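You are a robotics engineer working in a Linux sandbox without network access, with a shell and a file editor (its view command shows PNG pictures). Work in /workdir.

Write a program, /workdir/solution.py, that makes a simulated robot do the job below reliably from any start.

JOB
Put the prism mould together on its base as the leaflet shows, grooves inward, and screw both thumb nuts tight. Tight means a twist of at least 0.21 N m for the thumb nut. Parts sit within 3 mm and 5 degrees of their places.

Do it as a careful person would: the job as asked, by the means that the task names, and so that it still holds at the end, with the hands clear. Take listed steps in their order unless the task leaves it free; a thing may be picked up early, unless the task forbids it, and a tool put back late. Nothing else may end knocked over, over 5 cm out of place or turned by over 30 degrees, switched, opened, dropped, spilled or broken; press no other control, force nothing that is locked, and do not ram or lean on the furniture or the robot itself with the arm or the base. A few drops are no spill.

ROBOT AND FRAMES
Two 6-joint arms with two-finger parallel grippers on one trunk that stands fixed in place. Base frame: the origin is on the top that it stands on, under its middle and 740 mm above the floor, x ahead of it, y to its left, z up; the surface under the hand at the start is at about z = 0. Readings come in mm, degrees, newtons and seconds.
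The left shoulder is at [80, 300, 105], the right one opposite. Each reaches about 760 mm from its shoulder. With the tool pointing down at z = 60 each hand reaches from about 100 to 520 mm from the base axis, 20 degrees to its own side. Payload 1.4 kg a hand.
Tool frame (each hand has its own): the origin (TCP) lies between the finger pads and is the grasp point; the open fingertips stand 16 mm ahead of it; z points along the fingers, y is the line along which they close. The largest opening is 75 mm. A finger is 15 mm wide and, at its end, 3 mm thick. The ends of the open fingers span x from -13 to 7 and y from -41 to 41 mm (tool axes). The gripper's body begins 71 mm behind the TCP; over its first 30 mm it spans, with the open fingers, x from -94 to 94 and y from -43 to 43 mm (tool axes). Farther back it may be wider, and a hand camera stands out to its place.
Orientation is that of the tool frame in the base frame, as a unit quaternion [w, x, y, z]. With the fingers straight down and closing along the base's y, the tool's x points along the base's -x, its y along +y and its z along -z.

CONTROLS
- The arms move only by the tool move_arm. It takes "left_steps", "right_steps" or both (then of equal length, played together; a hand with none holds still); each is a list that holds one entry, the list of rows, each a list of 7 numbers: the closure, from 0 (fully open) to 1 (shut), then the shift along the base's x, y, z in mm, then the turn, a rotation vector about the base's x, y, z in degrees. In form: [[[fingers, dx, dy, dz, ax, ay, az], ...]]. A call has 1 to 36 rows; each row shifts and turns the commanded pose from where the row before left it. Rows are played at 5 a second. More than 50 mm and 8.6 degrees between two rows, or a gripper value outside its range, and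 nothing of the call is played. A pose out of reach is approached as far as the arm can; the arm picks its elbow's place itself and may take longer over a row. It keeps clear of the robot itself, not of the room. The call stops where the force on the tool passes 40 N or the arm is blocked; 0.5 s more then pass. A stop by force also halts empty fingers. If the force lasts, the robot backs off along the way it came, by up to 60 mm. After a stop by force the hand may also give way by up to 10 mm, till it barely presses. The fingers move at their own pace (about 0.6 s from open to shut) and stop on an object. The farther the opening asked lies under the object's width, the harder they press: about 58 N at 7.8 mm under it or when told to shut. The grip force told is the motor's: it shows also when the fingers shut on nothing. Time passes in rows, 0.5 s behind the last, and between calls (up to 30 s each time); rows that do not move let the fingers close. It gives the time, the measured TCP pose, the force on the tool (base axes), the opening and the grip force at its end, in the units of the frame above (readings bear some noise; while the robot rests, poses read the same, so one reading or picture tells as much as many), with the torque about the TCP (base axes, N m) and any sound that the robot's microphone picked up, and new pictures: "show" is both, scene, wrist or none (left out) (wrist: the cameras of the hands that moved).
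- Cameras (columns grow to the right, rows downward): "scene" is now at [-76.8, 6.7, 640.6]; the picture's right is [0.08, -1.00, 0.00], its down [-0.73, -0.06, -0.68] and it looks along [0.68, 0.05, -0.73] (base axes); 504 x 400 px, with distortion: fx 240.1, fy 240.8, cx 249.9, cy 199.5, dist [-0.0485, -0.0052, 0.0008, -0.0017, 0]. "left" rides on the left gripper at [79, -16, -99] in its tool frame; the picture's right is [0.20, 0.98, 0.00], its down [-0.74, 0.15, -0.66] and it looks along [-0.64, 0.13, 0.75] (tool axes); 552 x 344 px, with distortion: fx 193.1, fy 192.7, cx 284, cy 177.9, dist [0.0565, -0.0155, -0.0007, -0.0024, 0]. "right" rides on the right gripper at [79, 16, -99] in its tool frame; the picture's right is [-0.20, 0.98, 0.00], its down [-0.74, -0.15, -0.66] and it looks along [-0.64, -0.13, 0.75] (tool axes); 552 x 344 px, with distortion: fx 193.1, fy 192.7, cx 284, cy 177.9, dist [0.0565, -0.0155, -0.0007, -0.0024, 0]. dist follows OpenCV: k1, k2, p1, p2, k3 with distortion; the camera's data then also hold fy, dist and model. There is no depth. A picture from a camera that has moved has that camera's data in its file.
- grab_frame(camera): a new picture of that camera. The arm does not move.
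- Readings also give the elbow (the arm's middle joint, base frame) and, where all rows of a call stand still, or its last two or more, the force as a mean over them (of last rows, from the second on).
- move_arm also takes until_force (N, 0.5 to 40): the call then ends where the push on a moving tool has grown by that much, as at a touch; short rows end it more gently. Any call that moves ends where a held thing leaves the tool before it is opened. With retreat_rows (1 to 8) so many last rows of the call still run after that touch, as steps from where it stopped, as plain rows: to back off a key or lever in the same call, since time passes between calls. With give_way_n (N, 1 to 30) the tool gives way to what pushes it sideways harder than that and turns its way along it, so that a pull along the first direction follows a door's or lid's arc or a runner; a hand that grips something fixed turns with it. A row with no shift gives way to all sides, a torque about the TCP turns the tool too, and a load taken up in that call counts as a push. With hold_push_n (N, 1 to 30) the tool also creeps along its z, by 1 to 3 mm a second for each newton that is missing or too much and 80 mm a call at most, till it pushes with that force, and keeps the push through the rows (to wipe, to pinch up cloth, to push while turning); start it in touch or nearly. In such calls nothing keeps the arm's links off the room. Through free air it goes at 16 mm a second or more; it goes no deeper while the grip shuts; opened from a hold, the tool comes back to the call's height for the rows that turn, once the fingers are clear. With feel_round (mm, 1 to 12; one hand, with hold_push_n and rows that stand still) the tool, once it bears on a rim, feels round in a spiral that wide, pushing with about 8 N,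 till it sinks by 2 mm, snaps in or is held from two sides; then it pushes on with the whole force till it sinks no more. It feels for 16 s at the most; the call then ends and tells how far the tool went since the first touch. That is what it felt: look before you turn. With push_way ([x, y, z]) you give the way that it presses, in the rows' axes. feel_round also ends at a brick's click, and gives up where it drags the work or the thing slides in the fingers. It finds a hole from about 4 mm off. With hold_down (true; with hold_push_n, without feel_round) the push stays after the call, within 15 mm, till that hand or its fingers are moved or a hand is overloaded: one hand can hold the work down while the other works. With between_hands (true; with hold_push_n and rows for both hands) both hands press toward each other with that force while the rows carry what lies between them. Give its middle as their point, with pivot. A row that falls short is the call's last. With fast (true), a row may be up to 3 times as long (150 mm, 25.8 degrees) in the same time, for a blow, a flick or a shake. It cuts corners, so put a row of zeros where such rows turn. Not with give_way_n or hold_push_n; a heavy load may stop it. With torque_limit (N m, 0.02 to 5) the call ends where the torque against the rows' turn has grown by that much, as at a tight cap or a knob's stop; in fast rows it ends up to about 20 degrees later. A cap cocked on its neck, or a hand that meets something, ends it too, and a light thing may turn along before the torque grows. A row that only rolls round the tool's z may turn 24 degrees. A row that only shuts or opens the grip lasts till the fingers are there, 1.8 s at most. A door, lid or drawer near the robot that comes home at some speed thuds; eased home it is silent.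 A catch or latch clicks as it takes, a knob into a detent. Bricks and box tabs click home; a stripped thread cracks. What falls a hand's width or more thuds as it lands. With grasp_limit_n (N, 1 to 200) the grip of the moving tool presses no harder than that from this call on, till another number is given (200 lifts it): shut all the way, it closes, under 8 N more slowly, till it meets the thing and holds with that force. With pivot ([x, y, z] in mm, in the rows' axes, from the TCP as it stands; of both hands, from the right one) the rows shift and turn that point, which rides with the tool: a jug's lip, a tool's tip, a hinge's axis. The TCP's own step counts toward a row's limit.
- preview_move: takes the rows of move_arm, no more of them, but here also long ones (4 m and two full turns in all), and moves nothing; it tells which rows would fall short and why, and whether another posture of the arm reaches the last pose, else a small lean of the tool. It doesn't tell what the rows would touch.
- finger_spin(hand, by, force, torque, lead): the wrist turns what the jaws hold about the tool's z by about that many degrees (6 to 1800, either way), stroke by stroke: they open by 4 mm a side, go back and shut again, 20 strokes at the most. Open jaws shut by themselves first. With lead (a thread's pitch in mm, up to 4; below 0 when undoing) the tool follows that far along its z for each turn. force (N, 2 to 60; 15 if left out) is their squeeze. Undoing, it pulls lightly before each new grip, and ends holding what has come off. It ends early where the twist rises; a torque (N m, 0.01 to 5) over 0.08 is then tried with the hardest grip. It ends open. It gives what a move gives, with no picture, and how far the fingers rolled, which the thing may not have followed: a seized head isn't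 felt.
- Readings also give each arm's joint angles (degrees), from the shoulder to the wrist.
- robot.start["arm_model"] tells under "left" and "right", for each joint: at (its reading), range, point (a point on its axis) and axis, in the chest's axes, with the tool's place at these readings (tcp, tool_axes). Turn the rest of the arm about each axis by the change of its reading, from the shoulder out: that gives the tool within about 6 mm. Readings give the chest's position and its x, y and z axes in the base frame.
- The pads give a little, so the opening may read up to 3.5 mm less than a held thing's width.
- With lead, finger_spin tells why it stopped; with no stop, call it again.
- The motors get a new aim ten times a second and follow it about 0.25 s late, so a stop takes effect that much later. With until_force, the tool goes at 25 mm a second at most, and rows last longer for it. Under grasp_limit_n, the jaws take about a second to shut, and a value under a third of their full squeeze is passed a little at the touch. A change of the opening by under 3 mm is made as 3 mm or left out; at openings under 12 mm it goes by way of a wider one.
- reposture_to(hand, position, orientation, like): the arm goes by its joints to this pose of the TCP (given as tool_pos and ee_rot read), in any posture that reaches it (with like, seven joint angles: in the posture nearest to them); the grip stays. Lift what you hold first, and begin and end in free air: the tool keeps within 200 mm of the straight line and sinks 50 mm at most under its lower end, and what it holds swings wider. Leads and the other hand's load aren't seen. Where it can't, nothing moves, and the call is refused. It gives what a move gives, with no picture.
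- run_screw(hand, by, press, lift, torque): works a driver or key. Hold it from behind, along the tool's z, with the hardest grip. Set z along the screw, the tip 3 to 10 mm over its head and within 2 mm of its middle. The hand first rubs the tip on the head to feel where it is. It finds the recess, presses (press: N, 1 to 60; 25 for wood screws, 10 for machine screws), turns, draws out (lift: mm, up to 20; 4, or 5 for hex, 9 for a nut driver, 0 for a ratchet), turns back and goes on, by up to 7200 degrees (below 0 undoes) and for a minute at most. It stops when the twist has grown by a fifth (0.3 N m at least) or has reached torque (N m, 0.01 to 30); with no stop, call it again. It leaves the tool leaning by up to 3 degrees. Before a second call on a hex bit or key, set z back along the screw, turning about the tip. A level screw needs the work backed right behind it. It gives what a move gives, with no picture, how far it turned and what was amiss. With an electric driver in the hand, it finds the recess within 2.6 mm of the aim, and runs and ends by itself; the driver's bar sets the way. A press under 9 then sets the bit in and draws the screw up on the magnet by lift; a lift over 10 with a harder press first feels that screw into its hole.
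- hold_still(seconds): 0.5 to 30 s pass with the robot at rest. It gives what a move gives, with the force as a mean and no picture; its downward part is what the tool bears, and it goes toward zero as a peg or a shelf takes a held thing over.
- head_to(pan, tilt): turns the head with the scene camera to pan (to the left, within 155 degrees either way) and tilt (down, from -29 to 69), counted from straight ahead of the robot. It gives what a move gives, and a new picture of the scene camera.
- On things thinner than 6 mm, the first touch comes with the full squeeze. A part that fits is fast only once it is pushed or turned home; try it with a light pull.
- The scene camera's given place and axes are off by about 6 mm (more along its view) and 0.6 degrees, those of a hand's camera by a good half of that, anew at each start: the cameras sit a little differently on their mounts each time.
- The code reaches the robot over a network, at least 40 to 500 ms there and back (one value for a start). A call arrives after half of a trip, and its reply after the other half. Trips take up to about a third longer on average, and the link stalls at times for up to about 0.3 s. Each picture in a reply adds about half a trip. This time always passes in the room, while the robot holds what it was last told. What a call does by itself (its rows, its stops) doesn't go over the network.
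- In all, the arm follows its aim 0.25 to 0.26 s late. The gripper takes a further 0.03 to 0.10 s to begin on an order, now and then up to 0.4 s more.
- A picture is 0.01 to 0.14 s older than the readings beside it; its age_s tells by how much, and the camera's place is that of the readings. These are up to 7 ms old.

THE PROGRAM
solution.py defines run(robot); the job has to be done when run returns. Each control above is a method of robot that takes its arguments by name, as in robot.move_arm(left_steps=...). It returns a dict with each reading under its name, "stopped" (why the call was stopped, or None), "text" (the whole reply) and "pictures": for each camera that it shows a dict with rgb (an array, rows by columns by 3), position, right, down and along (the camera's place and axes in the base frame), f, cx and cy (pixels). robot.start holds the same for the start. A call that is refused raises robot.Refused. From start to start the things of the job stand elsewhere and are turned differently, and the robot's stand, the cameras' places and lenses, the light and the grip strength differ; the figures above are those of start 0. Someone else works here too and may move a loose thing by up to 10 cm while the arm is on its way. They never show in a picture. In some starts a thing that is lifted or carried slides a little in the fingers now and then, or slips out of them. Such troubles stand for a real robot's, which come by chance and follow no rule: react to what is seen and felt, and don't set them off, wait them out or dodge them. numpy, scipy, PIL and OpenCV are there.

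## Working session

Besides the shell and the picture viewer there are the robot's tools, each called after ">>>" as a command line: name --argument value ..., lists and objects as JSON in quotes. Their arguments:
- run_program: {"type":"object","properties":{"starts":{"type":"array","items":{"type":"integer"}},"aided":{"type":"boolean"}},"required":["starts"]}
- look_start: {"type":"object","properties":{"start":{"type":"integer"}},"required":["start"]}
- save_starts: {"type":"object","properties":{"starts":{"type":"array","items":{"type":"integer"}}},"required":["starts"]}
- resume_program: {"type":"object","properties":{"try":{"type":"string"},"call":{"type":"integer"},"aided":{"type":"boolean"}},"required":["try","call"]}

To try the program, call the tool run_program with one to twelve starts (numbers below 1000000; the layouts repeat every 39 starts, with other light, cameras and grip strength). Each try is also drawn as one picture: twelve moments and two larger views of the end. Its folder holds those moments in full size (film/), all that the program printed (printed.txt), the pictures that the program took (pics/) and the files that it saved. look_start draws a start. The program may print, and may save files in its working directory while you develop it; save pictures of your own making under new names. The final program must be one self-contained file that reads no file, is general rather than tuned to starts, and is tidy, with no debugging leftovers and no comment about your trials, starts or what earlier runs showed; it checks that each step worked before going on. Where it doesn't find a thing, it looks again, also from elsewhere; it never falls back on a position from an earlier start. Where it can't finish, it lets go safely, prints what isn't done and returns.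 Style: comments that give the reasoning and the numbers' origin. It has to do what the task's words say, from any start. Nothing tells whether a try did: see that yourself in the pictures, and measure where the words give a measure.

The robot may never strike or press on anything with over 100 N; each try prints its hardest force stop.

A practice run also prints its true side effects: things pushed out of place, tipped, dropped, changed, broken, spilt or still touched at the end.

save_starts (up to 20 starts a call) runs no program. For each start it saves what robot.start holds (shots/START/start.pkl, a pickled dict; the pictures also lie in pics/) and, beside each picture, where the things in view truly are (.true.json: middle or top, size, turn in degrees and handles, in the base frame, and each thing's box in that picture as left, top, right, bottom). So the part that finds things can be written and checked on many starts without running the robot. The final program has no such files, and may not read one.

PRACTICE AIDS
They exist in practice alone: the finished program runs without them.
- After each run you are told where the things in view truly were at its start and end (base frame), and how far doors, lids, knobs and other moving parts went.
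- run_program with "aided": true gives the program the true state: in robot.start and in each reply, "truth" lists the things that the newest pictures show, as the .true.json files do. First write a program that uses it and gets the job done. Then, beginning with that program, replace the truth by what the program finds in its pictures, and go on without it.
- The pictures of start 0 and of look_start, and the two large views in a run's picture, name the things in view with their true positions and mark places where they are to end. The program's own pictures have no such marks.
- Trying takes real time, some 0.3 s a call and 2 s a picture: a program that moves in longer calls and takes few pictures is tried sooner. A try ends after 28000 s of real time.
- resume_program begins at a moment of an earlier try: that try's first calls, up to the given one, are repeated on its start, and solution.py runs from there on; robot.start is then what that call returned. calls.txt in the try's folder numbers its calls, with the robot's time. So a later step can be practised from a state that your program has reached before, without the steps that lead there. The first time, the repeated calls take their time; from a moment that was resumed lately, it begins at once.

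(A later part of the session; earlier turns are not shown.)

>>> run_program --starts '[20,23,25,27,29,31,32,33,34,36]' --aided true

```text
start 20: the program ran to its end; ended at 517 s after 216 calls; force stops 0; side effects: none; picture: runs/027_start20/film.png
truly, at the start (base frame, mm): prism mould base middle [363.0, 43.0, 51.0], turned -93.0 degrees; mould wall middle [290.0, 326.0, 24.0], turned -90.0 degrees; mould wall middle [340.0, 334.0, 24.0], turned -90.0 degrees; mould wall middle [390.0, 326.0, 24.0], turned -90.0 degrees; mould wall middle [440.0, 334.0, 24.0], turned -90.0 degrees; grooved end plate middle [240.0, 330.0, 24.0], turned 0.0 degrees; grooved end plate middle [238.0, -280.0, 24.0], turned 0.0 degrees; filling hopper middle [398.0, -280.0, 18.0], turned -90.0 degrees; spacer collar middle [283.0, -180.0, 16.0], turned -90.0 degrees; spacer collar middle [283.0, -245.0, 16.0], turned -90.0 degrees; thumb nut middle [283.0, -315.0, 12.0], turned -90.0 degrees; thumb nut middle [283.0, -380.0, 12.0], turned -90.0 degrees; wall tray middle [345.0, 330.0, 6.0], turned -90.0 degrees; hopper tray middle [345.0, -280.0, 6.0], turned -90.0 degrees; prism mould leaflet middle [602.0, 28.0, 133.0], turned -91.0 degrees
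truly, at the end (base frame, mm): prism mould base middle [363.0, 43.0, 51.0], turned -93.0 degrees; mould wall middle [290.0, 326.0, 24.0], turned -90.0 degrees; mould wall middle [340.0, 334.0, 24.0], turned -90.0 degrees; mould wall middle [437.0, 40.0, 30.0], turned 86.0 degrees; mould wall middle [440.0, 334.0, 24.0], turned -90.0 degrees; grooved end plate middle [368.0, 129.0, 30.0], turned 87.0 degrees; grooved end plate middle [357.0, -42.0, 30.0], turned -94.0 degrees; filling hopper middle [398.0, -280.0, 18.0], turned -90.0 degrees; spacer collar middle [283.0, -180.0, 16.0], turned -90.0 degrees; spacer collar middle [283.0, -245.0, 16.0], turned -90.0 degrees; thumb nut middle [283.0, -315.0, 12.0], turned -90.0 degrees; thumb nut middle [283.0, -380.0, 12.0], turned -90.0 degrees; wall tray middle [345.0, 330.0, 6.0], turned -90.0 degrees; hopper tray middle [345.0, -280.0, 6.0], turned -90.0 degrees; chest of test sheets this monday drawer middle [375.0, -766.0, 24.0], slid to 0.0 (shut 0.0, open 260.0); delivery note middle [440.0, -765.0, 122.0], its own corners [[327.0, -704.0, 122.0], [345.0, -851.0, 122.0], [553.0, -826.0, 122.0], [535.0, -679.0, 122.0]], 100% lying open
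truly, parts that move: chest of test sheets this tuesday drawer slides from 0 (shut) to 260 (open) mm: 0 at the start, 0 to 0 on the way, 0 at the end; chest of test sheets this monday drawer slides from 0 (shut) to 260 (open) mm: 0 at the start, 0 to 0 on the way, 0 at the end
c25 Trouble: the held thing left the tool (forced)
done ('plate', 1) c0-79
c94 Trouble: the held thing left the tool (forced)
done ('plate', -1) c79-147
c160 Trouble: the held thing left the tool (forced)
done ('wall', 75.0) c147-214

start 23: the program ran to its end; ended at 488 s after 201 calls; force stops 0; side effects: none; picture: runs/027_start23/film.png
truly, at the start (base frame, mm): prism mould base middle [338.0, 54.0, 51.0], turned -91.0 degrees; mould wall middle [290.0, 326.0, 24.0], turned -90.0 degrees; mould wall middle [340.0, 334.0, 24.0], turned -90.0 degrees; mould wall middle [390.0, 326.0, 24.0], turned -90.0 degrees; mould wall middle [440.0, 334.0, 24.0], turned -90.0 degrees; grooved end plate middle [240.0, 330.0, 24.0], turned 0.0 degrees; grooved end plate middle [238.0, -280.0, 24.0], turned 0.0 degrees; filling hopper middle [398.0, -280.0, 18.0], turned -90.0 degrees; spacer collar middle [289.0, -205.0, 16.0], turned -69.0 degrees; spacer collar middle [283.0, -245.0, 16.0], turned -90.0 degrees; thumb nut middle [283.0, -315.0, 12.0], turned -90.0 degrees; thumb nut middle [283.0, -380.0, 12.0], turned -90.0 degrees; wall tray middle [345.0, 330.0, 6.0], turned -90.0 degrees; hopper tray middle [345.0, -280.0, 6.0], turned -90.0 degrees; prism mould leaflet middle [605.0, 40.0, 133.0], turned -90.0 degrees
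truly, at the end (base frame, mm): prism mould base middle [338.0, 54.0, 51.0], turned -91.0 degrees; mould wall middle [290.0, 326.0, 24.0], turned -90.0 degrees; mould wall middle [340.0, 334.0, 24.0], turned -90.0 degrees; mould wall middle [414.0, 54.0, 30.0], turned 89.0 degrees; mould wall middle [440.0, 334.0, 24.0], turned -90.0 degrees; grooved end plate middle [339.0, 141.0, 30.0], turned 89.0 degrees; grooved end plate middle [337.0, -32.0, 30.0], turned -91.0 degrees; filling hopper middle [398.0, -280.0, 18.0], turned -90.0 degrees; spacer collar middle [291.0, -205.0, 16.0], turned -70.0 degrees; spacer collar middle [283.0, -245.0, 16.0], turned -90.0 degrees; thumb nut middle [283.0, -315.0, 12.0], turned -90.0 degrees; thumb nut middle [283.0, -380.0, 12.0], turned -90.0 degrees; wall tray middle [345.0, 330.0, 6.0], turned -90.0 degrees; hopper tray middle [345.0, -280.0, 6.0], turned -90.0 degrees; chest of test sheets this monday drawer middle [375.0, -766.0, 24.0], slid to 0.0 (shut 0.0, open 260.0); delivery note middle [440.0, -765.0, 122.0], its own corners [[327.0, -704.0, 122.0], [345.0, -851.0, 122.0], [553.0, -826.0, 122.0], [535.0, -679.0, 122.0]], 100% lying open
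truly, parts that move: chest of test sheets this monday drawer slides from 0 (shut) to 260 (open) mm: 0 at the start, 0 to 0 on the way, 0 at the end
c26 Trouble: the held thing left the tool (forced)
done ('plate', 1) c0-69
c83 Trouble: the held thing left the tool (forced)
done ('plate', -1) c69-137
c151 Trouble: the held thing left the tool (forced)
done ('wall', 75.0) c137-199

start 25: the program ran to its end; ended at 793 s after 302 calls; force stops 0; side effects: none; picture: runs/027_start25/film.png
truly, at the start (base frame, mm): prism mould base middle [288.0, 78.0, 51.0], turned -88.0 degrees; mould wall middle [240.0, 376.0, 24.0], turned -90.0 degrees; mould wall middle [290.0, 384.0, 24.0], turned -90.0 degrees; mould wall middle [340.0, 376.0, 24.0], turned -90.0 degrees; mould wall middle [390.0, 384.0, 24.0], turned -90.0 degrees; grooved end plate middle [190.0, 380.0, 24.0], turned 0.0 degrees; grooved end plate middle [188.0, -230.0, 24.0], turned 0.0 degrees; filling hopper middle [348.0, -230.0, 18.0], turned -90.0 degrees; spacer collar middle [233.0, -157.0, 16.0], turned 93.0 degrees; spacer collar middle [233.0, -195.0, 16.0], turned -90.0 degrees; thumb nut middle [233.0, -265.0, 12.0], turned -90.0 degrees; thumb nut middle [233.0, -330.0, 12.0], turned -90.0 degrees; hopper tray middle [295.0, -230.0, 6.0], turned -90.0 degrees; wall tray middle [295.0, 380.0, 6.0], turned -90.0 degrees; prism mould leaflet middle [555.0, 90.0, 133.0], turned -90.0 degrees; platform scale tare button middle [790.0, -343.0, -5.0], slid to -0.0 (shut 0.0, open 2.0)
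truly, at the end (base frame, mm): prism mould base middle [288.0, 78.0, 51.0], turned -88.0 degrees; mould wall middle [218.0, 376.0, 9.0], turned -91.0 degrees; mould wall middle [315.0, 385.0, 9.0], turned -90.0 degrees; mould wall middle [367.0, 380.0, 9.0], turned -89.0 degrees; mould wall middle [363.0, 80.0, 30.0], turned -88.0 degrees; grooved end plate middle [284.0, 164.0, 30.0], turned 92.0 degrees; grooved end plate middle [291.0, -9.0, 30.0], turned -88.0 degrees; filling hopper middle [348.0, -230.0, 18.0], turned -90.0 degrees; spacer collar middle [233.0, -157.0, 16.0], turned 93.0 degrees; spacer collar middle [233.0, -195.0, 16.0], turned -90.0 degrees; thumb nut middle [233.0, -265.0, 12.0], turned -90.0 degrees; thumb nut middle [233.0, -330.0, 12.0], turned -90.0 degrees; wall tray middle [295.0, 380.0, 6.0], turned -90.0 degrees; hopper tray middle [295.0, -230.0, 6.0], turned -90.0 degrees; chest of test sheets this monday drawer middle [325.0, -716.0, 24.0], slid to 0.0 (shut 0.0, open 260.0); delivery note middle [390.0, -715.0, 122.0], its own corners [[277.0, -654.0, 122.0], [295.0, -801.0, 122.0], [503.0, -776.0, 122.0], [485.0, -629.0, 122.0]], 100% lying open
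truly, parts that move: platform scale tare button slides from 0 (shut) to 2 (open) mm: -0 at the start, -0 to -0 on the way, -0 at the end; chest of test sheets this monday drawer slides from 0 (shut) to 260 (open) mm: 0 at the start, 0 to 0 on the way, 0 at the end; chest of test sheets this tuesday drawer slides from 0 (shut) to 260 (open) mm: 0 at the start, 0 to 0 on the way, 0 at the end
c26 Trouble: the held thing left the tool (forced)
done ('plate', 1) c0-133
c147 Trouble: the held thing left the tool (forced)
done ('plate', -1) c133-207
c222 Trouble: the held thing left the tool (forced)
done ('wall', 75.0) c207-300

start 27: the program ran to its end; ended at 800 s after 275 calls; force stops 1, the hardest at 40 N; side effects: none; picture: runs/027_start27/film.png
truly, at the start (base frame, mm): prism mould base middle [344.0, 29.0, 51.0], turned -94.0 degrees; mould wall middle [290.0, 326.0, 24.0], turned -90.0 degrees; mould wall middle [340.0, 334.0, 24.0], turned -90.0 degrees; mould wall middle [390.0, 326.0, 24.0], turned -90.0 degrees; mould wall middle [440.0, 334.0, 24.0], turned -90.0 degrees; grooved end plate middle [240.0, 330.0, 24.0], turned 0.0 degrees; grooved end plate middle [238.0, -280.0, 24.0], turned 0.0 degrees; filling hopper middle [398.0, -280.0, 18.0], turned -90.0 degrees; spacer collar middle [283.0, -180.0, 16.0], turned -90.0 degrees; spacer collar middle [283.0, -245.0, 16.0], turned -90.0 degrees; thumb nut middle [283.0, -315.0, 12.0], turned -90.0 degrees; thumb nut middle [283.0, -380.0, 12.0], turned -90.0 degrees; wall tray middle [345.0, 330.0, 6.0], turned -90.0 degrees; hopper tray middle [345.0, -280.0, 6.0], turned -90.0 degrees; prism mould leaflet middle [601.0, 21.0, 133.0], turned -89.0 degrees
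truly, at the end (base frame, mm): prism mould base middle [344.0, 29.0, 51.0], turned -94.0 degrees; mould wall middle [290.0, 326.0, 24.0], turned -90.0 degrees; mould wall middle [340.0, 334.0, 24.0], turned -90.0 degrees; mould wall middle [390.0, 326.0, 24.0], turned -90.0 degrees; mould wall middle [440.0, 334.0, 24.0], turned -90.0 degrees; grooved end plate middle [360.0, 195.0, 17.0], turned 90.0 degrees; grooved end plate middle [350.0, 115.0, 30.0], turned 86.0 degrees; filling hopper middle [398.0, -280.0, 18.0], turned -90.0 degrees; spacer collar middle [283.0, -180.0, 16.0], turned -90.0 degrees; spacer collar middle [283.0, -245.0, 16.0], turned -90.0 degrees; thumb nut middle [283.0, -315.0, 12.0], turned -90.0 degrees; thumb nut middle [283.0, -380.0, 12.0], turned -90.0 degrees; wall tray middle [345.0, 330.0, 6.0], turned -90.0 degrees; hopper tray middle [345.0, -280.0, 6.0], turned -90.0 degrees; chest of test sheets this monday drawer middle [375.0, -766.0, 24.0], slid to 0.0 (shut 0.0, open 260.0); delivery note middle [440.0, -765.0, 122.0], its own corners [[327.0, -704.0, 122.0], [345.0, -851.0, 122.0], [553.0, -826.0, 122.0], [535.0, -679.0, 122.0]], 100% lying open
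truly, parts that move: chest of test sheets this monday drawer slides from 0 (shut) to 260 (open) mm: 0 at the start, 0 to 0 on the way, 0 at the end
c28 Trouble: the held thing left the tool (forced)
c63 Trouble: the hand does not get round the supine plate
c85 Trouble: the hand does not get round the supine plate
done ('plate', 1) c0-145
c157 Trouble: the hand does not get round the supine plate
c171 Trouble: stopped in row 9 (left hand): the force on the tool passed its limit at 40 N (the readings are from after the stop); the commanded pose is no
c193 Trouble: the hand does not get round the supine plate
c205 Trouble: no hand can take the supine plate
c227 Trouble: the hand does not get round the supine plate
c239 Trouble: no hand can take the supine plate
c251 Trouble: no hand can take the supine plate
c273 Trouble: the hand does not get round the supine plate
c273 Not done eight attempts have failed

start 29: the program ran to its end; ended at 1414 s after 485 calls; force stops 0; side effects: none; picture: runs/027_start29/film.png
truly, at the start (base frame, mm): prism mould base middle [327.0, 52.0, 51.0], turned -94.0 degrees; mould wall middle [290.0, 326.0, 24.0], turned -90.0 degrees; mould wall middle [340.0, 334.0, 24.0], turned -90.0 degrees; mould wall middle [390.0, 326.0, 24.0], turned -90.0 degrees; mould wall middle [440.0, 334.0, 24.0], turned -90.0 degrees; grooved end plate middle [240.0, 330.0, 24.0], turned 0.0 degrees; grooved end plate middle [238.0, -280.0, 24.0], turned 0.0 degrees; filling hopper middle [398.0, -280.0, 18.0], turned -90.0 degrees; spacer collar middle [283.0, -180.0, 16.0], turned -90.0 degrees; spacer collar middle [283.0, -245.0, 16.0], turned -90.0 degrees; thumb nut middle [283.0, -315.0, 12.0], turned -90.0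 degrees; thumb nut middle [283.0, -380.0, 12.0], turned -90.0 degrees; wall tray middle [345.0, 330.0, 6.0], turned -90.0 degrees; hopper tray middle [345.0, -280.0, 6.0], turned -90.0 degrees; prism mould leaflet middle [602.0, 51.0, 133.0], turned -91.0 degrees
truly, at the end (base frame, mm): prism mould base middle [327.0, 52.0, 51.0], turned -94.0 degrees; mould wall middle [274.0, 64.0, 36.0], turned 87.0 degrees; mould wall middle [352.0, 51.0, 30.0], turned 86.0 degrees; mould wall middle [402.0, 48.0, 30.0], turned 86.0 degrees; mould wall middle [302.0, 54.0, 30.0], turned 86.0 degrees; grooved end plate middle [333.0, 138.0, 30.0], turned 86.0 degrees; grooved end plate middle [322.0, -33.0, 30.0], turned -94.0 degrees; filling hopper middle [398.0, -280.0, 18.0], turned -90.0 degrees; spacer collar middle [283.0, -180.0, 16.0], turned -90.0 degrees; spacer collar middle [283.0, -245.0, 16.0], turned -90.0 degrees; thumb nut middle [283.0, -315.0, 12.0], turned -90.0 degrees; thumb nut middle [283.0, -380.0, 12.0], turned -90.0 degrees; wall tray middle [345.0, 330.0, 6.0], turned -90.0 degrees; hopper tray middle [345.0, -280.0, 6.0], turned -90.0 degrees; chest of test sheets this monday drawer middle [375.0, -766.0, 24.0], slid to 0.0 (shut 0.0, open 260.0); delivery note middle [440.0, -765.0, 122.0], its own corners [[327.0, -704.0, 122.0], [345.0, -851.0, 122.0], [553.0, -826.0, 122.0], [535.0, -679.0, 122.0]], 100% lying open
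truly, parts that move: chest of test sheets this monday drawer slides from 0 (shut) to 260 (open) mm: 0 at the start, 0 to 0 on the way, 0 at the end
c93 Trouble: the held thing left the tool (forced)
done ('wall', 75.0) c80-146
c158 Trouble: the held thing left the tool (forced)
c180 Trouble: the hand does not get round the wall
c202 Trouble: the hand does not get round the wall
done ('wall', 25.0) c146-243
c255 Trouble: the held thing left the tool (forced)
done ('wall', -25.0) c243-298
c308 Trouble: the hand does not get round the wall
c338 Trouble: the held thing left the tool (forced)
c369 Trouble: the hand does not get round the fallen wall
c391 Trouble: the hand does not get round the fallen wall
c414 Trouble: the hand does not get round the fallen wall
c437 Trouble: the hand does not get round the fallen wall
c460 Trouble: the hand does not get round the fallen wall
c483 Trouble: the hand does not get round the fallen wall
c483 Not done eight attempts have failed

start 31: the program ran to its end; ended at 1529 s after 538 calls; force stops 0; side effects: none; picture: runs/027_start31/film.png
truly, at the start (base frame, mm): prism mould base middle [319.0, 51.0, 51.0], turned -93.0 degrees; mould wall middle [290.0, 326.0, 24.0], turned -90.0 degrees; mould wall middle [340.0, 334.0, 24.0], turned -90.0 degrees; mould wall middle [390.0, 326.0, 24.0], turned -90.0 degrees; mould wall middle [440.0, 334.0, 24.0], turned -90.0 degrees; grooved end plate middle [240.0, 330.0, 24.0], turned 0.0 degrees; grooved end plate middle [238.0, -280.0, 24.0], turned 0.0 degrees; filling hopper middle [398.0, -280.0, 18.0], turned -90.0 degrees; spacer collar middle [283.0, -180.0, 16.0], turned -90.0 degrees; spacer collar middle [283.0, -245.0, 16.0], turned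 -90.0 degrees; thumb nut middle [283.0, -315.0, 12.0], turned -90.0 degrees; thumb nut middle [283.0, -380.0, 12.0], turned -90.0 degrees; wall tray middle [345.0, 330.0, 6.0], turned -90.0 degrees; hopper tray middle [345.0, -280.0, 6.0], turned -90.0 degrees; prism mould leaflet middle [599.0, 9.0, 133.0], turned -90.0 degrees
truly, at the end (base frame, mm): prism mould base middle [319.0, 51.0, 51.0], turned -93.0 degrees; mould wall middle [344.0, 51.0, 30.0], turned 87.0 degrees; mould wall middle [266.0, 25.0, 55.0], turned 89.0 degrees; mould wall middle [394.0, 48.0, 30.0], turned 87.0 degrees; mould wall middle [294.0, 53.0, 30.0], turned 87.0 degrees; grooved end plate middle [324.0, 138.0, 30.0], turned 87.0 degrees; grooved end plate middle [314.0, -34.0, 30.0], turned -93.0 degrees; filling hopper middle [398.0, -280.0, 18.0], turned -90.0 degrees; spacer collar middle [283.0, -180.0, 16.0], turned -90.0 degrees; spacer collar middle [283.0, -245.0, 16.0], turned -90.0 degrees; thumb nut middle [283.0, -315.0, 12.0], turned -90.0 degrees; thumb nut middle [283.0, -380.0, 12.0], turned -90.0 degrees; wall tray middle [345.0, 330.0, 6.0], turned -90.0 degrees; hopper tray middle [345.0, -280.0, 6.0], turned -90.0 degrees; chest of test sheets this monday drawer middle [375.0, -766.0, 24.0], slid to 0.0 (shut 0.0, open 260.0); delivery note middle [440.0, -765.0, 122.0], its own corners [[327.0, -704.0, 122.0], [345.0, -851.0, 122.0], [553.0, -826.0, 122.0], [535.0, -679.0, 122.0]], 100% lying open
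truly, parts that move: chest of test sheets this monday drawer slides from 0 (shut) to 260 (open) mm: 0 at the start, 0 to 0 on the way, 0 at the end; chest of test sheets this tuesday drawer slides from 0 (shut) to 260 (open) mm: 0 at the start, 0 to 0 on the way, 0 at the end
c107 Trouble: the held thing left the tool (forced)
done ('wall', 75.0) c94-147
c159 Trouble: the held thing left the tool (forced)
done ('wall', 25.0) c147-204
c217 Trouble: the held thing left the tool (forced)
c290 Trouble: the wall does not go down to its seat
done ('wall', -25.0) c204-345
c353 Trouble: the fingers closed to 10 mm on the fallen wall
c375 Trouble: the wall is not where it was expected
c395 Trouble: no hand can take the wall
c422 Trouble: the held thing left the tool (forced)
c454 Trouble: the fingers closed to 0 mm on the fallen wall
c467 Trouble: no hand can take the fallen wall
c495 Trouble: the fingers closed to 0 mm on the fallen wall
c536 Trouble: the wall is not where it was expected
c536 Not done eight attempts have failed

start 32: the program ran to its end; ended at 985 s after 350 calls; force stops 0; side effects: none; picture: runs/027_start32/film.png
truly, at the start (base frame, mm): prism mould base middle [307.0, 48.0, 51.0], turned -84.0 degrees; mould wall middle [290.0, 326.0, 24.0], turned -90.0 degrees; mould wall middle [340.0, 334.0, 24.0], turned -90.0 degrees; mould wall middle [390.0, 326.0, 24.0], turned -90.0 degrees; mould wall middle [440.0, 334.0, 24.0], turned -90.0 degrees; grooved end plate middle [240.0, 330.0, 24.0], turned 0.0 degrees; grooved end plate middle [238.0, -280.0, 24.0], turned 0.0 degrees; filling hopper middle [398.0, -280.0, 18.0], turned -90.0 degrees; spacer collar middle [296.0, -194.0, 16.0], turned 146.0 degrees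; spacer collar middle [283.0, -245.0, 16.0], turned -90.0 degrees; thumb nut middle [283.0, -315.0, 12.0], turned -90.0 degrees; thumb nut middle [283.0, -380.0, 12.0], turned -90.0 degrees; wall tray middle [345.0, 330.0, 6.0], turned -90.0 degrees; hopper tray middle [345.0, -280.0, 6.0], turned -90.0 degrees; prism mould leaflet middle [605.0, 40.0, 133.0], turned -90.0 degrees
truly, at the end (base frame, mm): prism mould base middle [307.0, 48.0, 51.0], turned -84.0 degrees; mould wall middle [282.0, 46.0, 30.0], turned 96.0 degrees; mould wall middle [332.0, 51.0, 30.0], turned 96.0 degrees; mould wall middle [382.0, 55.0, 30.0], turned 96.0 degrees; mould wall middle [232.0, 42.0, 30.0], turned 95.0 degrees; grooved end plate middle [298.0, 134.0, 30.0], turned 96.0 degrees; grooved end plate middle [315.0, -37.0, 30.0], turned -84.0 degrees; filling hopper middle [398.0, -280.0, 18.0], turned -90.0 degrees; spacer collar middle [296.0, -194.0, 16.0], turned 146.0 degrees; spacer collar middle [283.0, -245.0, 16.0], turned -90.0 degrees; thumb nut middle [283.0, -315.0, 12.0], turned -90.0 degrees; thumb nut middle [283.0, -380.0, 12.0], turned -90.0 degrees; wall tray middle [345.0, 330.0, 6.0], turned -90.0 degrees; hopper tray middle [345.0, -280.0, 6.0], turned -90.0 degrees; chest of test sheets this monday drawer middle [375.0, -766.0, 24.0], slid to 0.0 (shut 0.0, open 260.0); delivery note middle [440.0, -765.0, 122.0], its own corners [[327.0, -704.0, 122.0], [345.0, -851.0, 122.0], [553.0, -826.0, 122.0], [535.0, -679.0, 122.0]], 100% lying open
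truly, parts that move: chest of test sheets this monday drawer slides from 0 (shut) to 260 (open) mm: 0 at the start, 0 to 0 on the way, 0 at the end
c94 Trouble: the held thing left the tool (forced)
done ('wall', 75.0) c81-161
c175 Trouble: the held thing left the tool (forced)
done ('wall', 25.0) c161-216
c248 Trouble: the held thing left the tool (forced)
done ('wall', -25.0) c216-293
c306 Trouble: the held thing left the tool (forced)
done ('wall', -75.0) c293-348

start 33: the program ran to its end; ended at 1362 s after 552 calls; force stops 1, the hardest at 40 N; side effects: none; picture: runs/027_start33/film.png
truly, at the start (base frame, mm): prism mould base middle [338.0, 49.0, 51.0], turned -85.0 degrees; mould wall middle [290.0, 326.0, 24.0], turned -90.0 degrees; mould wall middle [340.0, 334.0, 24.0], turned -90.0 degrees; mould wall middle [390.0, 326.0, 24.0], turned -90.0 degrees; mould wall middle [440.0, 334.0, 24.0], turned -90.0 degrees; grooved end plate middle [240.0, 330.0, 24.0], turned 0.0 degrees; grooved end plate middle [238.0, -280.0, 24.0], turned 0.0 degrees; filling hopper middle [398.0, -280.0, 18.0], turned -90.0 degrees; spacer collar middle [293.0, -176.0, 16.0], turned -139.0 degrees; spacer collar middle [283.0, -245.0, 16.0], turned -90.0 degrees; thumb nut middle [283.0, -315.0, 12.0], turned -90.0 degrees; thumb nut middle [283.0, -380.0, 12.0], turned -90.0 degrees; wall tray middle [345.0, 330.0, 6.0], turned -90.0 degrees; hopper tray middle [345.0, -280.0, 6.0], turned -90.0 degrees; prism mould leaflet middle [605.0, 40.0, 133.0], turned -90.0 degrees
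truly, at the end (base frame, mm): prism mould base middle [338.0, 49.0, 51.0], turned -85.0 degrees; mould wall middle [312.0, 47.0, 30.0], turned 96.0 degrees; mould wall middle [362.0, 52.0, 30.0], turned 95.0 degrees; mould wall middle [412.0, 57.0, 30.0], turned 96.0 degrees; mould wall middle [263.0, 43.0, 30.0], turned 95.0 degrees; grooved end plate middle [329.0, 135.0, 30.0], turned 95.0 degrees; grooved end plate middle [346.0, -37.0, 30.0], turned -85.0 degrees; filling hopper middle [338.0, 50.0, 64.0], turned -85.0 degrees; spacer collar middle [326.0, 167.0, 70.0], turned 85.0 degrees; spacer collar middle [349.0, -69.0, 70.0], turned 54.0 degrees; thumb nut middle [340.0, -114.0, 13.0], turned 137.0 degrees; thumb nut middle [349.0, -68.0, 98.0], turned 87.0 degrees; wall tray middle [345.0, 330.0, 6.0], turned -90.0 degrees; hopper tray middle [345.0, -280.0, 6.0], turned -90.0 degrees; chest of test sheets this monday drawer middle [375.0, -766.0, 24.0], slid to 0.0 (shut 0.0, open 260.0); chest of test sheets this tuesday drawer middle [375.0, -766.0, -101.0], slid to 0.0 (shut 0.0, open 260.0)
truly, parts that move: chest of test sheets this monday drawer slides from 0 (shut) to 260 (open) mm: 0 at the start, 0 to 0 on the way, 0 at the end; chest of test sheets this tuesday drawer slides from 0 (shut) to 260 (open) mm: 0 at the start, 0 to 0 on the way, 0 at the end
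c228 Trouble: the held thing left the tool (forced)
done ('hopper', 0) c215-276
c279 Trouble: the collar is not where it was expected
c305 Trouble: the held thing left the tool (forced)
c324 Trouble: the collar is not where it was expected
done ('collar', -1) c276-364
c376 Trouble: the hand does not get round the collar
c392 Trouble: stopped in row 3 (left hand): the force on the tool passed its limit at 40 N (the readings are from after the stop); the commanded pose is no
c440 Trouble: the held thing left the tool (forced)
done ('collar', 1) c364-480
c493 Trouble: the held thing left the tool (forced)
c510 Trouble: no hand can take the fallen nut
done ('nut', -1) c480-550

start 34: the program ran to its end; ended at 1699 s after 689 calls; force stops 0; side effects: none; picture: runs/027_start34/film.png
truly, at the start (base frame, mm): prism mould base middle [325.0, 49.0, 51.0], turned -89.0 degrees; mould wall middle [290.0, 326.0, 24.0], turned -90.0 degrees; mould wall middle [340.0, 334.0, 24.0], turned -90.0 degrees; mould wall middle [390.0, 326.0, 24.0], turned -90.0 degrees; mould wall middle [440.0, 334.0, 24.0], turned -90.0 degrees; grooved end plate middle [240.0, 330.0, 24.0], turned 0.0 degrees; grooved end plate middle [238.0, -280.0, 24.0], turned 0.0 degrees; filling hopper middle [398.0, -280.0, 18.0], turned -90.0 degrees; spacer collar middle [288.0, -165.0, 16.0], turned 160.0 degrees; spacer collar middle [283.0, -245.0, 16.0], turned -90.0 degrees; thumb nut middle [283.0, -315.0, 12.0], turned -90.0 degrees; thumb nut middle [283.0, -380.0, 12.0], turned -90.0 degrees; wall tray middle [345.0, 330.0, 6.0], turned -90.0 degrees; hopper tray middle [345.0, -280.0, 6.0], turned -90.0 degrees; prism mould leaflet middle [600.0, 32.0, 133.0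], turned -89.0 degrees
truly, at the end (base frame, mm): prism mould base middle [325.0, 49.0, 51.0], turned -89.0 degrees; mould wall middle [349.0, 50.0, 30.0], turned 91.0 degrees; mould wall middle [300.0, 49.0, 30.0], turned 91.0 degrees; mould wall middle [399.0, 51.0, 30.0], turned 91.0 degrees; mould wall middle [250.0, 48.0, 30.0], turned 91.0 degrees; grooved end plate middle [323.0, 135.0, 30.0], turned 91.0 degrees; grooved end plate middle [326.0, -37.0, 30.0], turned -89.0 degrees; filling hopper middle [324.0, 50.0, 64.0], turned -89.0 degrees; spacer collar middle [130.0, -215.0, 10.0], turned 125.0 degrees; spacer collar middle [327.0, -69.0, 70.0], turned 50.0 degrees; thumb nut middle [283.0, -315.0, 12.0], turned -90.0 degrees; thumb nut middle [283.0, -380.0, 12.0], turned -90.0 degrees; wall tray middle [345.0, 330.0, 6.0], turned -90.0 degrees; hopper tray middle [345.0, -280.0, 6.0], turned -90.0 degrees; chest of test sheets this monday drawer middle [375.0, -766.0, 24.0], slid to 0.0 (shut 0.0, open 260.0); delivery note middle [440.0, -765.0, 122.0], its own corners [[327.0, -704.0, 122.0], [345.0, -851.0, 122.0], [553.0, -826.0, 122.0], [535.0, -679.0, 122.0]], 100% lying open
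truly, parts that move: chest of test sheets this monday drawer slides from 0 (shut) to 260 (open) mm: 0 at the start, 0 to 0 on the way, 0 at the end; platform scale tare button slides from 0 (shut) to 2 (open) mm: -0 at the start, -0 to -0 on the way, -0 at the end
c226 Trouble: the held thing left the tool (forced)
done ('hopper', 0) c211-272
c284 Trouble: the held thing left the tool (forced)
done ('collar', -1) c272-362
c362 Trouble: no collar is to be seen
c409 Trouble: no collar is to be seen
c456 Trouble: no collar is to be seen
c503 Trouble: no collar is to be seen
c550 Trouble: no collar is to be seen
c597 Trouble: no collar is to be seen
c644 Trouble: no collar is to be seen
c686 Trouble: the fingers closed to 0 mm on the fallen collar
c686 Not done eight attempts have failed

start 36: the program ran to its end; ended at 1278 s after 506 calls; force stops 1, the hardest at 41 N; side effects: none; picture: runs/027_start36/film.png
truly, at the start (base frame, mm): prism mould base middle [346.0, 41.0, 51.0], turned -93.0 degrees; mould wall middle [290.0, 326.0, 24.0], turned -90.0 degrees; mould wall middle [340.0, 334.0, 24.0], turned -90.0 degrees; mould wall middle [390.0, 326.0, 24.0], turned -90.0 degrees; mould wall middle [440.0, 334.0, 24.0], turned -90.0 degrees; grooved end plate middle [240.0, 330.0, 24.0], turned 0.0 degrees; grooved end plate middle [238.0, -280.0, 24.0], turned 0.0 degrees; filling hopper middle [398.0, -280.0, 18.0], turned -90.0 degrees; spacer collar middle [283.0, -180.0, 16.0], turned -90.0 degrees; spacer collar middle [283.0, -245.0, 16.0], turned -90.0 degrees; thumb nut middle [283.0, -315.0, 12.0], turned -90.0 degrees; thumb nut middle [283.0, -380.0, 12.0], turned -90.0 degrees; wall tray middle [345.0, 330.0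, 6.0], turned -90.0 degrees; hopper tray middle [345.0, -280.0, 6.0], turned -90.0 degrees; prism mould leaflet middle [605.0, 40.0, 133.0], turned -90.0 degrees
truly, at the end (base frame, mm): prism mould base middle [347.0, 41.0, 51.0], turned -93.0 degrees; mould wall middle [321.0, 42.0, 30.0], turned 87.0 degrees; mould wall middle [371.0, 40.0, 30.0], turned 87.0 degrees; mould wall middle [421.0, 38.0, 30.0], turned 87.0 degrees; mould wall middle [271.0, 45.0, 30.0], turned 87.0 degrees; grooved end plate middle [350.0, 127.0, 30.0], turned 87.0 degrees; grooved end plate middle [342.0, -46.0, 30.0], turned -93.0 degrees; filling hopper middle [347.0, 41.0, 64.0], turned -93.0 degrees; spacer collar middle [302.0, -63.0, 22.0], turned -73.0 degrees; spacer collar middle [340.0, -77.0, 70.0], turned -164.0 degrees; thumb nut middle [283.0, -315.0, 12.0], turned -90.0 degrees; thumb nut middle [283.0, -380.0, 12.0], turned -90.0 degrees; wall tray middle [345.0, 330.0, 6.0], turned -90.0 degrees; hopper tray middle [345.0, -280.0, 6.0], turned -90.0 degrees; chest of test sheets this monday drawer middle [375.0, -766.0, 24.0], slid to 0.0 (shut 0.0, open 260.0); delivery note middle [440.0, -765.0, 122.0], its own corners [[327.0, -704.0, 122.0], [345.0, -851.0, 122.0], [553.0, -826.0, 122.0], [535.0, -679.0, 122.0]], 100% lying open
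truly, parts that move: chest of test sheets this monday drawer slides from 0 (shut) to 260 (open) mm: 0 at the start, 0 to 0 on the way, 0 at the end; chest of test sheets this tuesday drawer slides from 0 (shut) to 260 (open) mm: 0 at the start, 0 to 0 on the way, 0 at the end
c93 Trouble: stopped in row 6 (left hand): the held thing left the tool; the commanded pose is now the measured one
c260 Trouble: the held thing left the tool (forced)
done ('hopper', 0) c247-302
c314 Trouble: the held thing left the tool (forced)
c331 Trouble: the collar is not where it was expected
c354 Trouble: the hand does not get round the collar
done ('collar', -1) c302-391
c403 Trouble: the hand does not get round the collar
c425 Trouble: the hand does not get round the collar
c442 Trouble: the collar is not where it was expected
c454 Trouble: no hand can take the collar
c465 Trouble: no hand can take the collar
c476 Trouble: no hand can take the collar
c487 Trouble: no hand can take the collar
c504 Trouble: stopped in row 11 (right hand): the force on the tool passed its limit at 41 N (the readings are from after the stop); the commanded pose is 
c504 Not done eight attempts have failed
```

```bash
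cd /workdir; grep -n "STEP\|Trouble\|Not done\|hunt \|HUNT\|set down\|STOP\|choose\|miss\|closed\|found sup\|found pro" runs/027_start27/dev.txt | cut -c1-170 | head -70
```

```text
19:STEP ('plate', 1)
20:choose left plate 0 0.8413307927352441 0.21715158852679445
21:choose right plate 13 1093.15108051786 5.0834501152017975
26:  grasp miss [ 0.03 -1.22 -0.98 -0.    0.71 -0.28]
27:  closed 11.8 56.4
31:STOP left the held thing left the tool (forced) [0.02, -0.06, 0.0] [28.6, 26.7, 0.0, 60.3, 85.5, 86.0, 22.6]
32:Trouble: the held thing left the tool (forced)
48:hunt plate 0 None
49:   HUNT 1 False [([360.0, 195.0, 17.0], 90.0, 88), ([238.0, -280.0, 24.0], 0.0, 0)]
51:hunt plate 0 None
52:   HUNT 2 False [([360.0, 195.0, 17.0], 90.0, 88), ([238.0, -280.0, 24.0], 0.0, 0)]
54:hunt plate 0 None
55:   HUNT 3 False [([360.0, 195.0, 17.0], 90.0, 88), ([238.0, -280.0, 24.0], 0.0, 0)]
57:hunt plate 44.9 supine plate
58:found supine plate [356.77 194.17  10.32] -11.8 tilt [-0.93  1.87]
59:   HUNT 4 True [([360.0, 195.0, 17.0], 90.0, 88), ([238.0, -280.0, 24.0], 0.0, 0)]
61:hunt plate 73.2 None
62:   HUNT 5 True [([360.0, 195.0, 17.0], 90.0, 88), ([238.0, -280.0, 24.0], 0.0, 0)]
63:STEP ('plate', 1)
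64:choose left supine plate 1 41.45307810634173 0.9292540723662409
65:choose right supine plate 0 1093.641235712041 0.8907366994825885
69:  grasp miss [  0.61  -0.73 -13.12   1.19  -0.21  -0.23]
70:Trouble: the hand does not get round the supine plate
86:hunt plate 64.7 supine plate
87:found supine plate [358.66 192.96  12.75] -11.2 tilt [1.43 0.72]
88:   HUNT 6 True [([360.0, 195.0, 17.0], 90.0, 88), ([238.0, -280.0, 24.0], 0.0, 0)]
89:STEP ('plate', 1)
90:choose left supine plate 0 55.59600736615802 0.932785779051324
91:choose right supine plate 0 1093.6387513032073 0.8915839415552383
95:  grasp miss [ -1.11  -8.96 -12.13  -0.62   0.03  -1.3 ]
96:Trouble: the hand does not get round the supine plate
112:hunt plate 65.7 supine plate
113:found supine plate [359.02 193.57  13.53] -11.4 tilt [2.46 0.76]
114:   HUNT 7 True [([360.0, 195.0, 17.0], 90.0, 88), ([238.0, -280.0, 24.0], 0.0, 0)]
115:STEP ('plate', 1)
116:choose left plate 0 1093.1838926660998 0.21958650318136527
117:choose right plate 13 0.6256501865594564 4.977681498907186
122:  grasp miss [ 0.72  0.34  1.79  0.11 -0.64 -0.15]
123:  closed 11.8 55.9
162:STEP ('plate', -1)
163:choose left supine plate 2 56.22943345198411 0.9333384650634413
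164:choose right supine plate 0 1093.6386798901742 0.8841529872980262
168:  grasp miss [  5.19 -12.1   -9.45  -1.99  -2.33   0.58]
169:Trouble: the hand does not get round the supine plate
183:hunt plate 69.1 supine plate
184:found supine plate [359.   193.01  12.39] -11.5 tilt [1.89 0.37]
185:   HUNT 8 True [([360.0, 195.0, 17.0], 90.0, 88), ([350.0, 115.0, 30.0], 86.0, 0)]
186:STEP ('plate', -1)
187:choose left supine plate 1 50.14414941062495 0.9319631231048997
188:choose right supine plate 0 1093.6393903892638 0.8841042932924078
190:STOP left stopped in row 9 (left hand): the force on the tool passed its limit at 40 N (the readings are from after the stop); the commanded pose is now the measured 
191:Trouble: stopped in row 9 (left hand): the force on the tool passed its limit at 40 N (the readings are from after the stop); the commanded pose is now the measured o
205:hunt plate 67.1 supine plate
206:found supine plate [358.59 193.48  13.21] -11.5 tilt [2.15 0.91]
207:   HUNT 9 True [([360.0, 195.0, 17.0], 90.0, 88), ([350.0, 115.0, 30.0], 86.0, 0)]
208:STEP ('plate', -1)
209:choose left supine plate 4 51.11717297252155 0.9316699735387962
210:choose right supine plate 0 1093.6379369161468 0.8836931210044979
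214:  grasp miss [ -4.55   2.89 -12.98   1.86   1.1    0.24]
215:Trouble: the hand does not get round the supine plate
229:hunt plate 67.1 supine plate
230:found supine plate [359.14 193.73  12.81] -11.4 tilt [2.9 0.6]
231:   HUNT 10 True [([360.0, 195.0, 17.0], 90.0, 88), ([350.0, 115.0, 30.0], 86.0, 0)]
232:STEP ('plate', -1)
233:choose left supine plate 0 60.95404054850543 0.9320727471494084
234:choose right supine plate 0 1093.6366764688087 0.883407701295571
235:Trouble: no hand can take the supine plate
249:hunt plate 63.0 supine plate
250:found supine plate [359.29 193.56  12.58] -11.5 tilt [1.59 0.48]
251:   HUNT 11 True [([360.0, 195.0, 17.0], 90.0, 88), ([350.0, 115.0, 30.0], 86.0, 0)]
```

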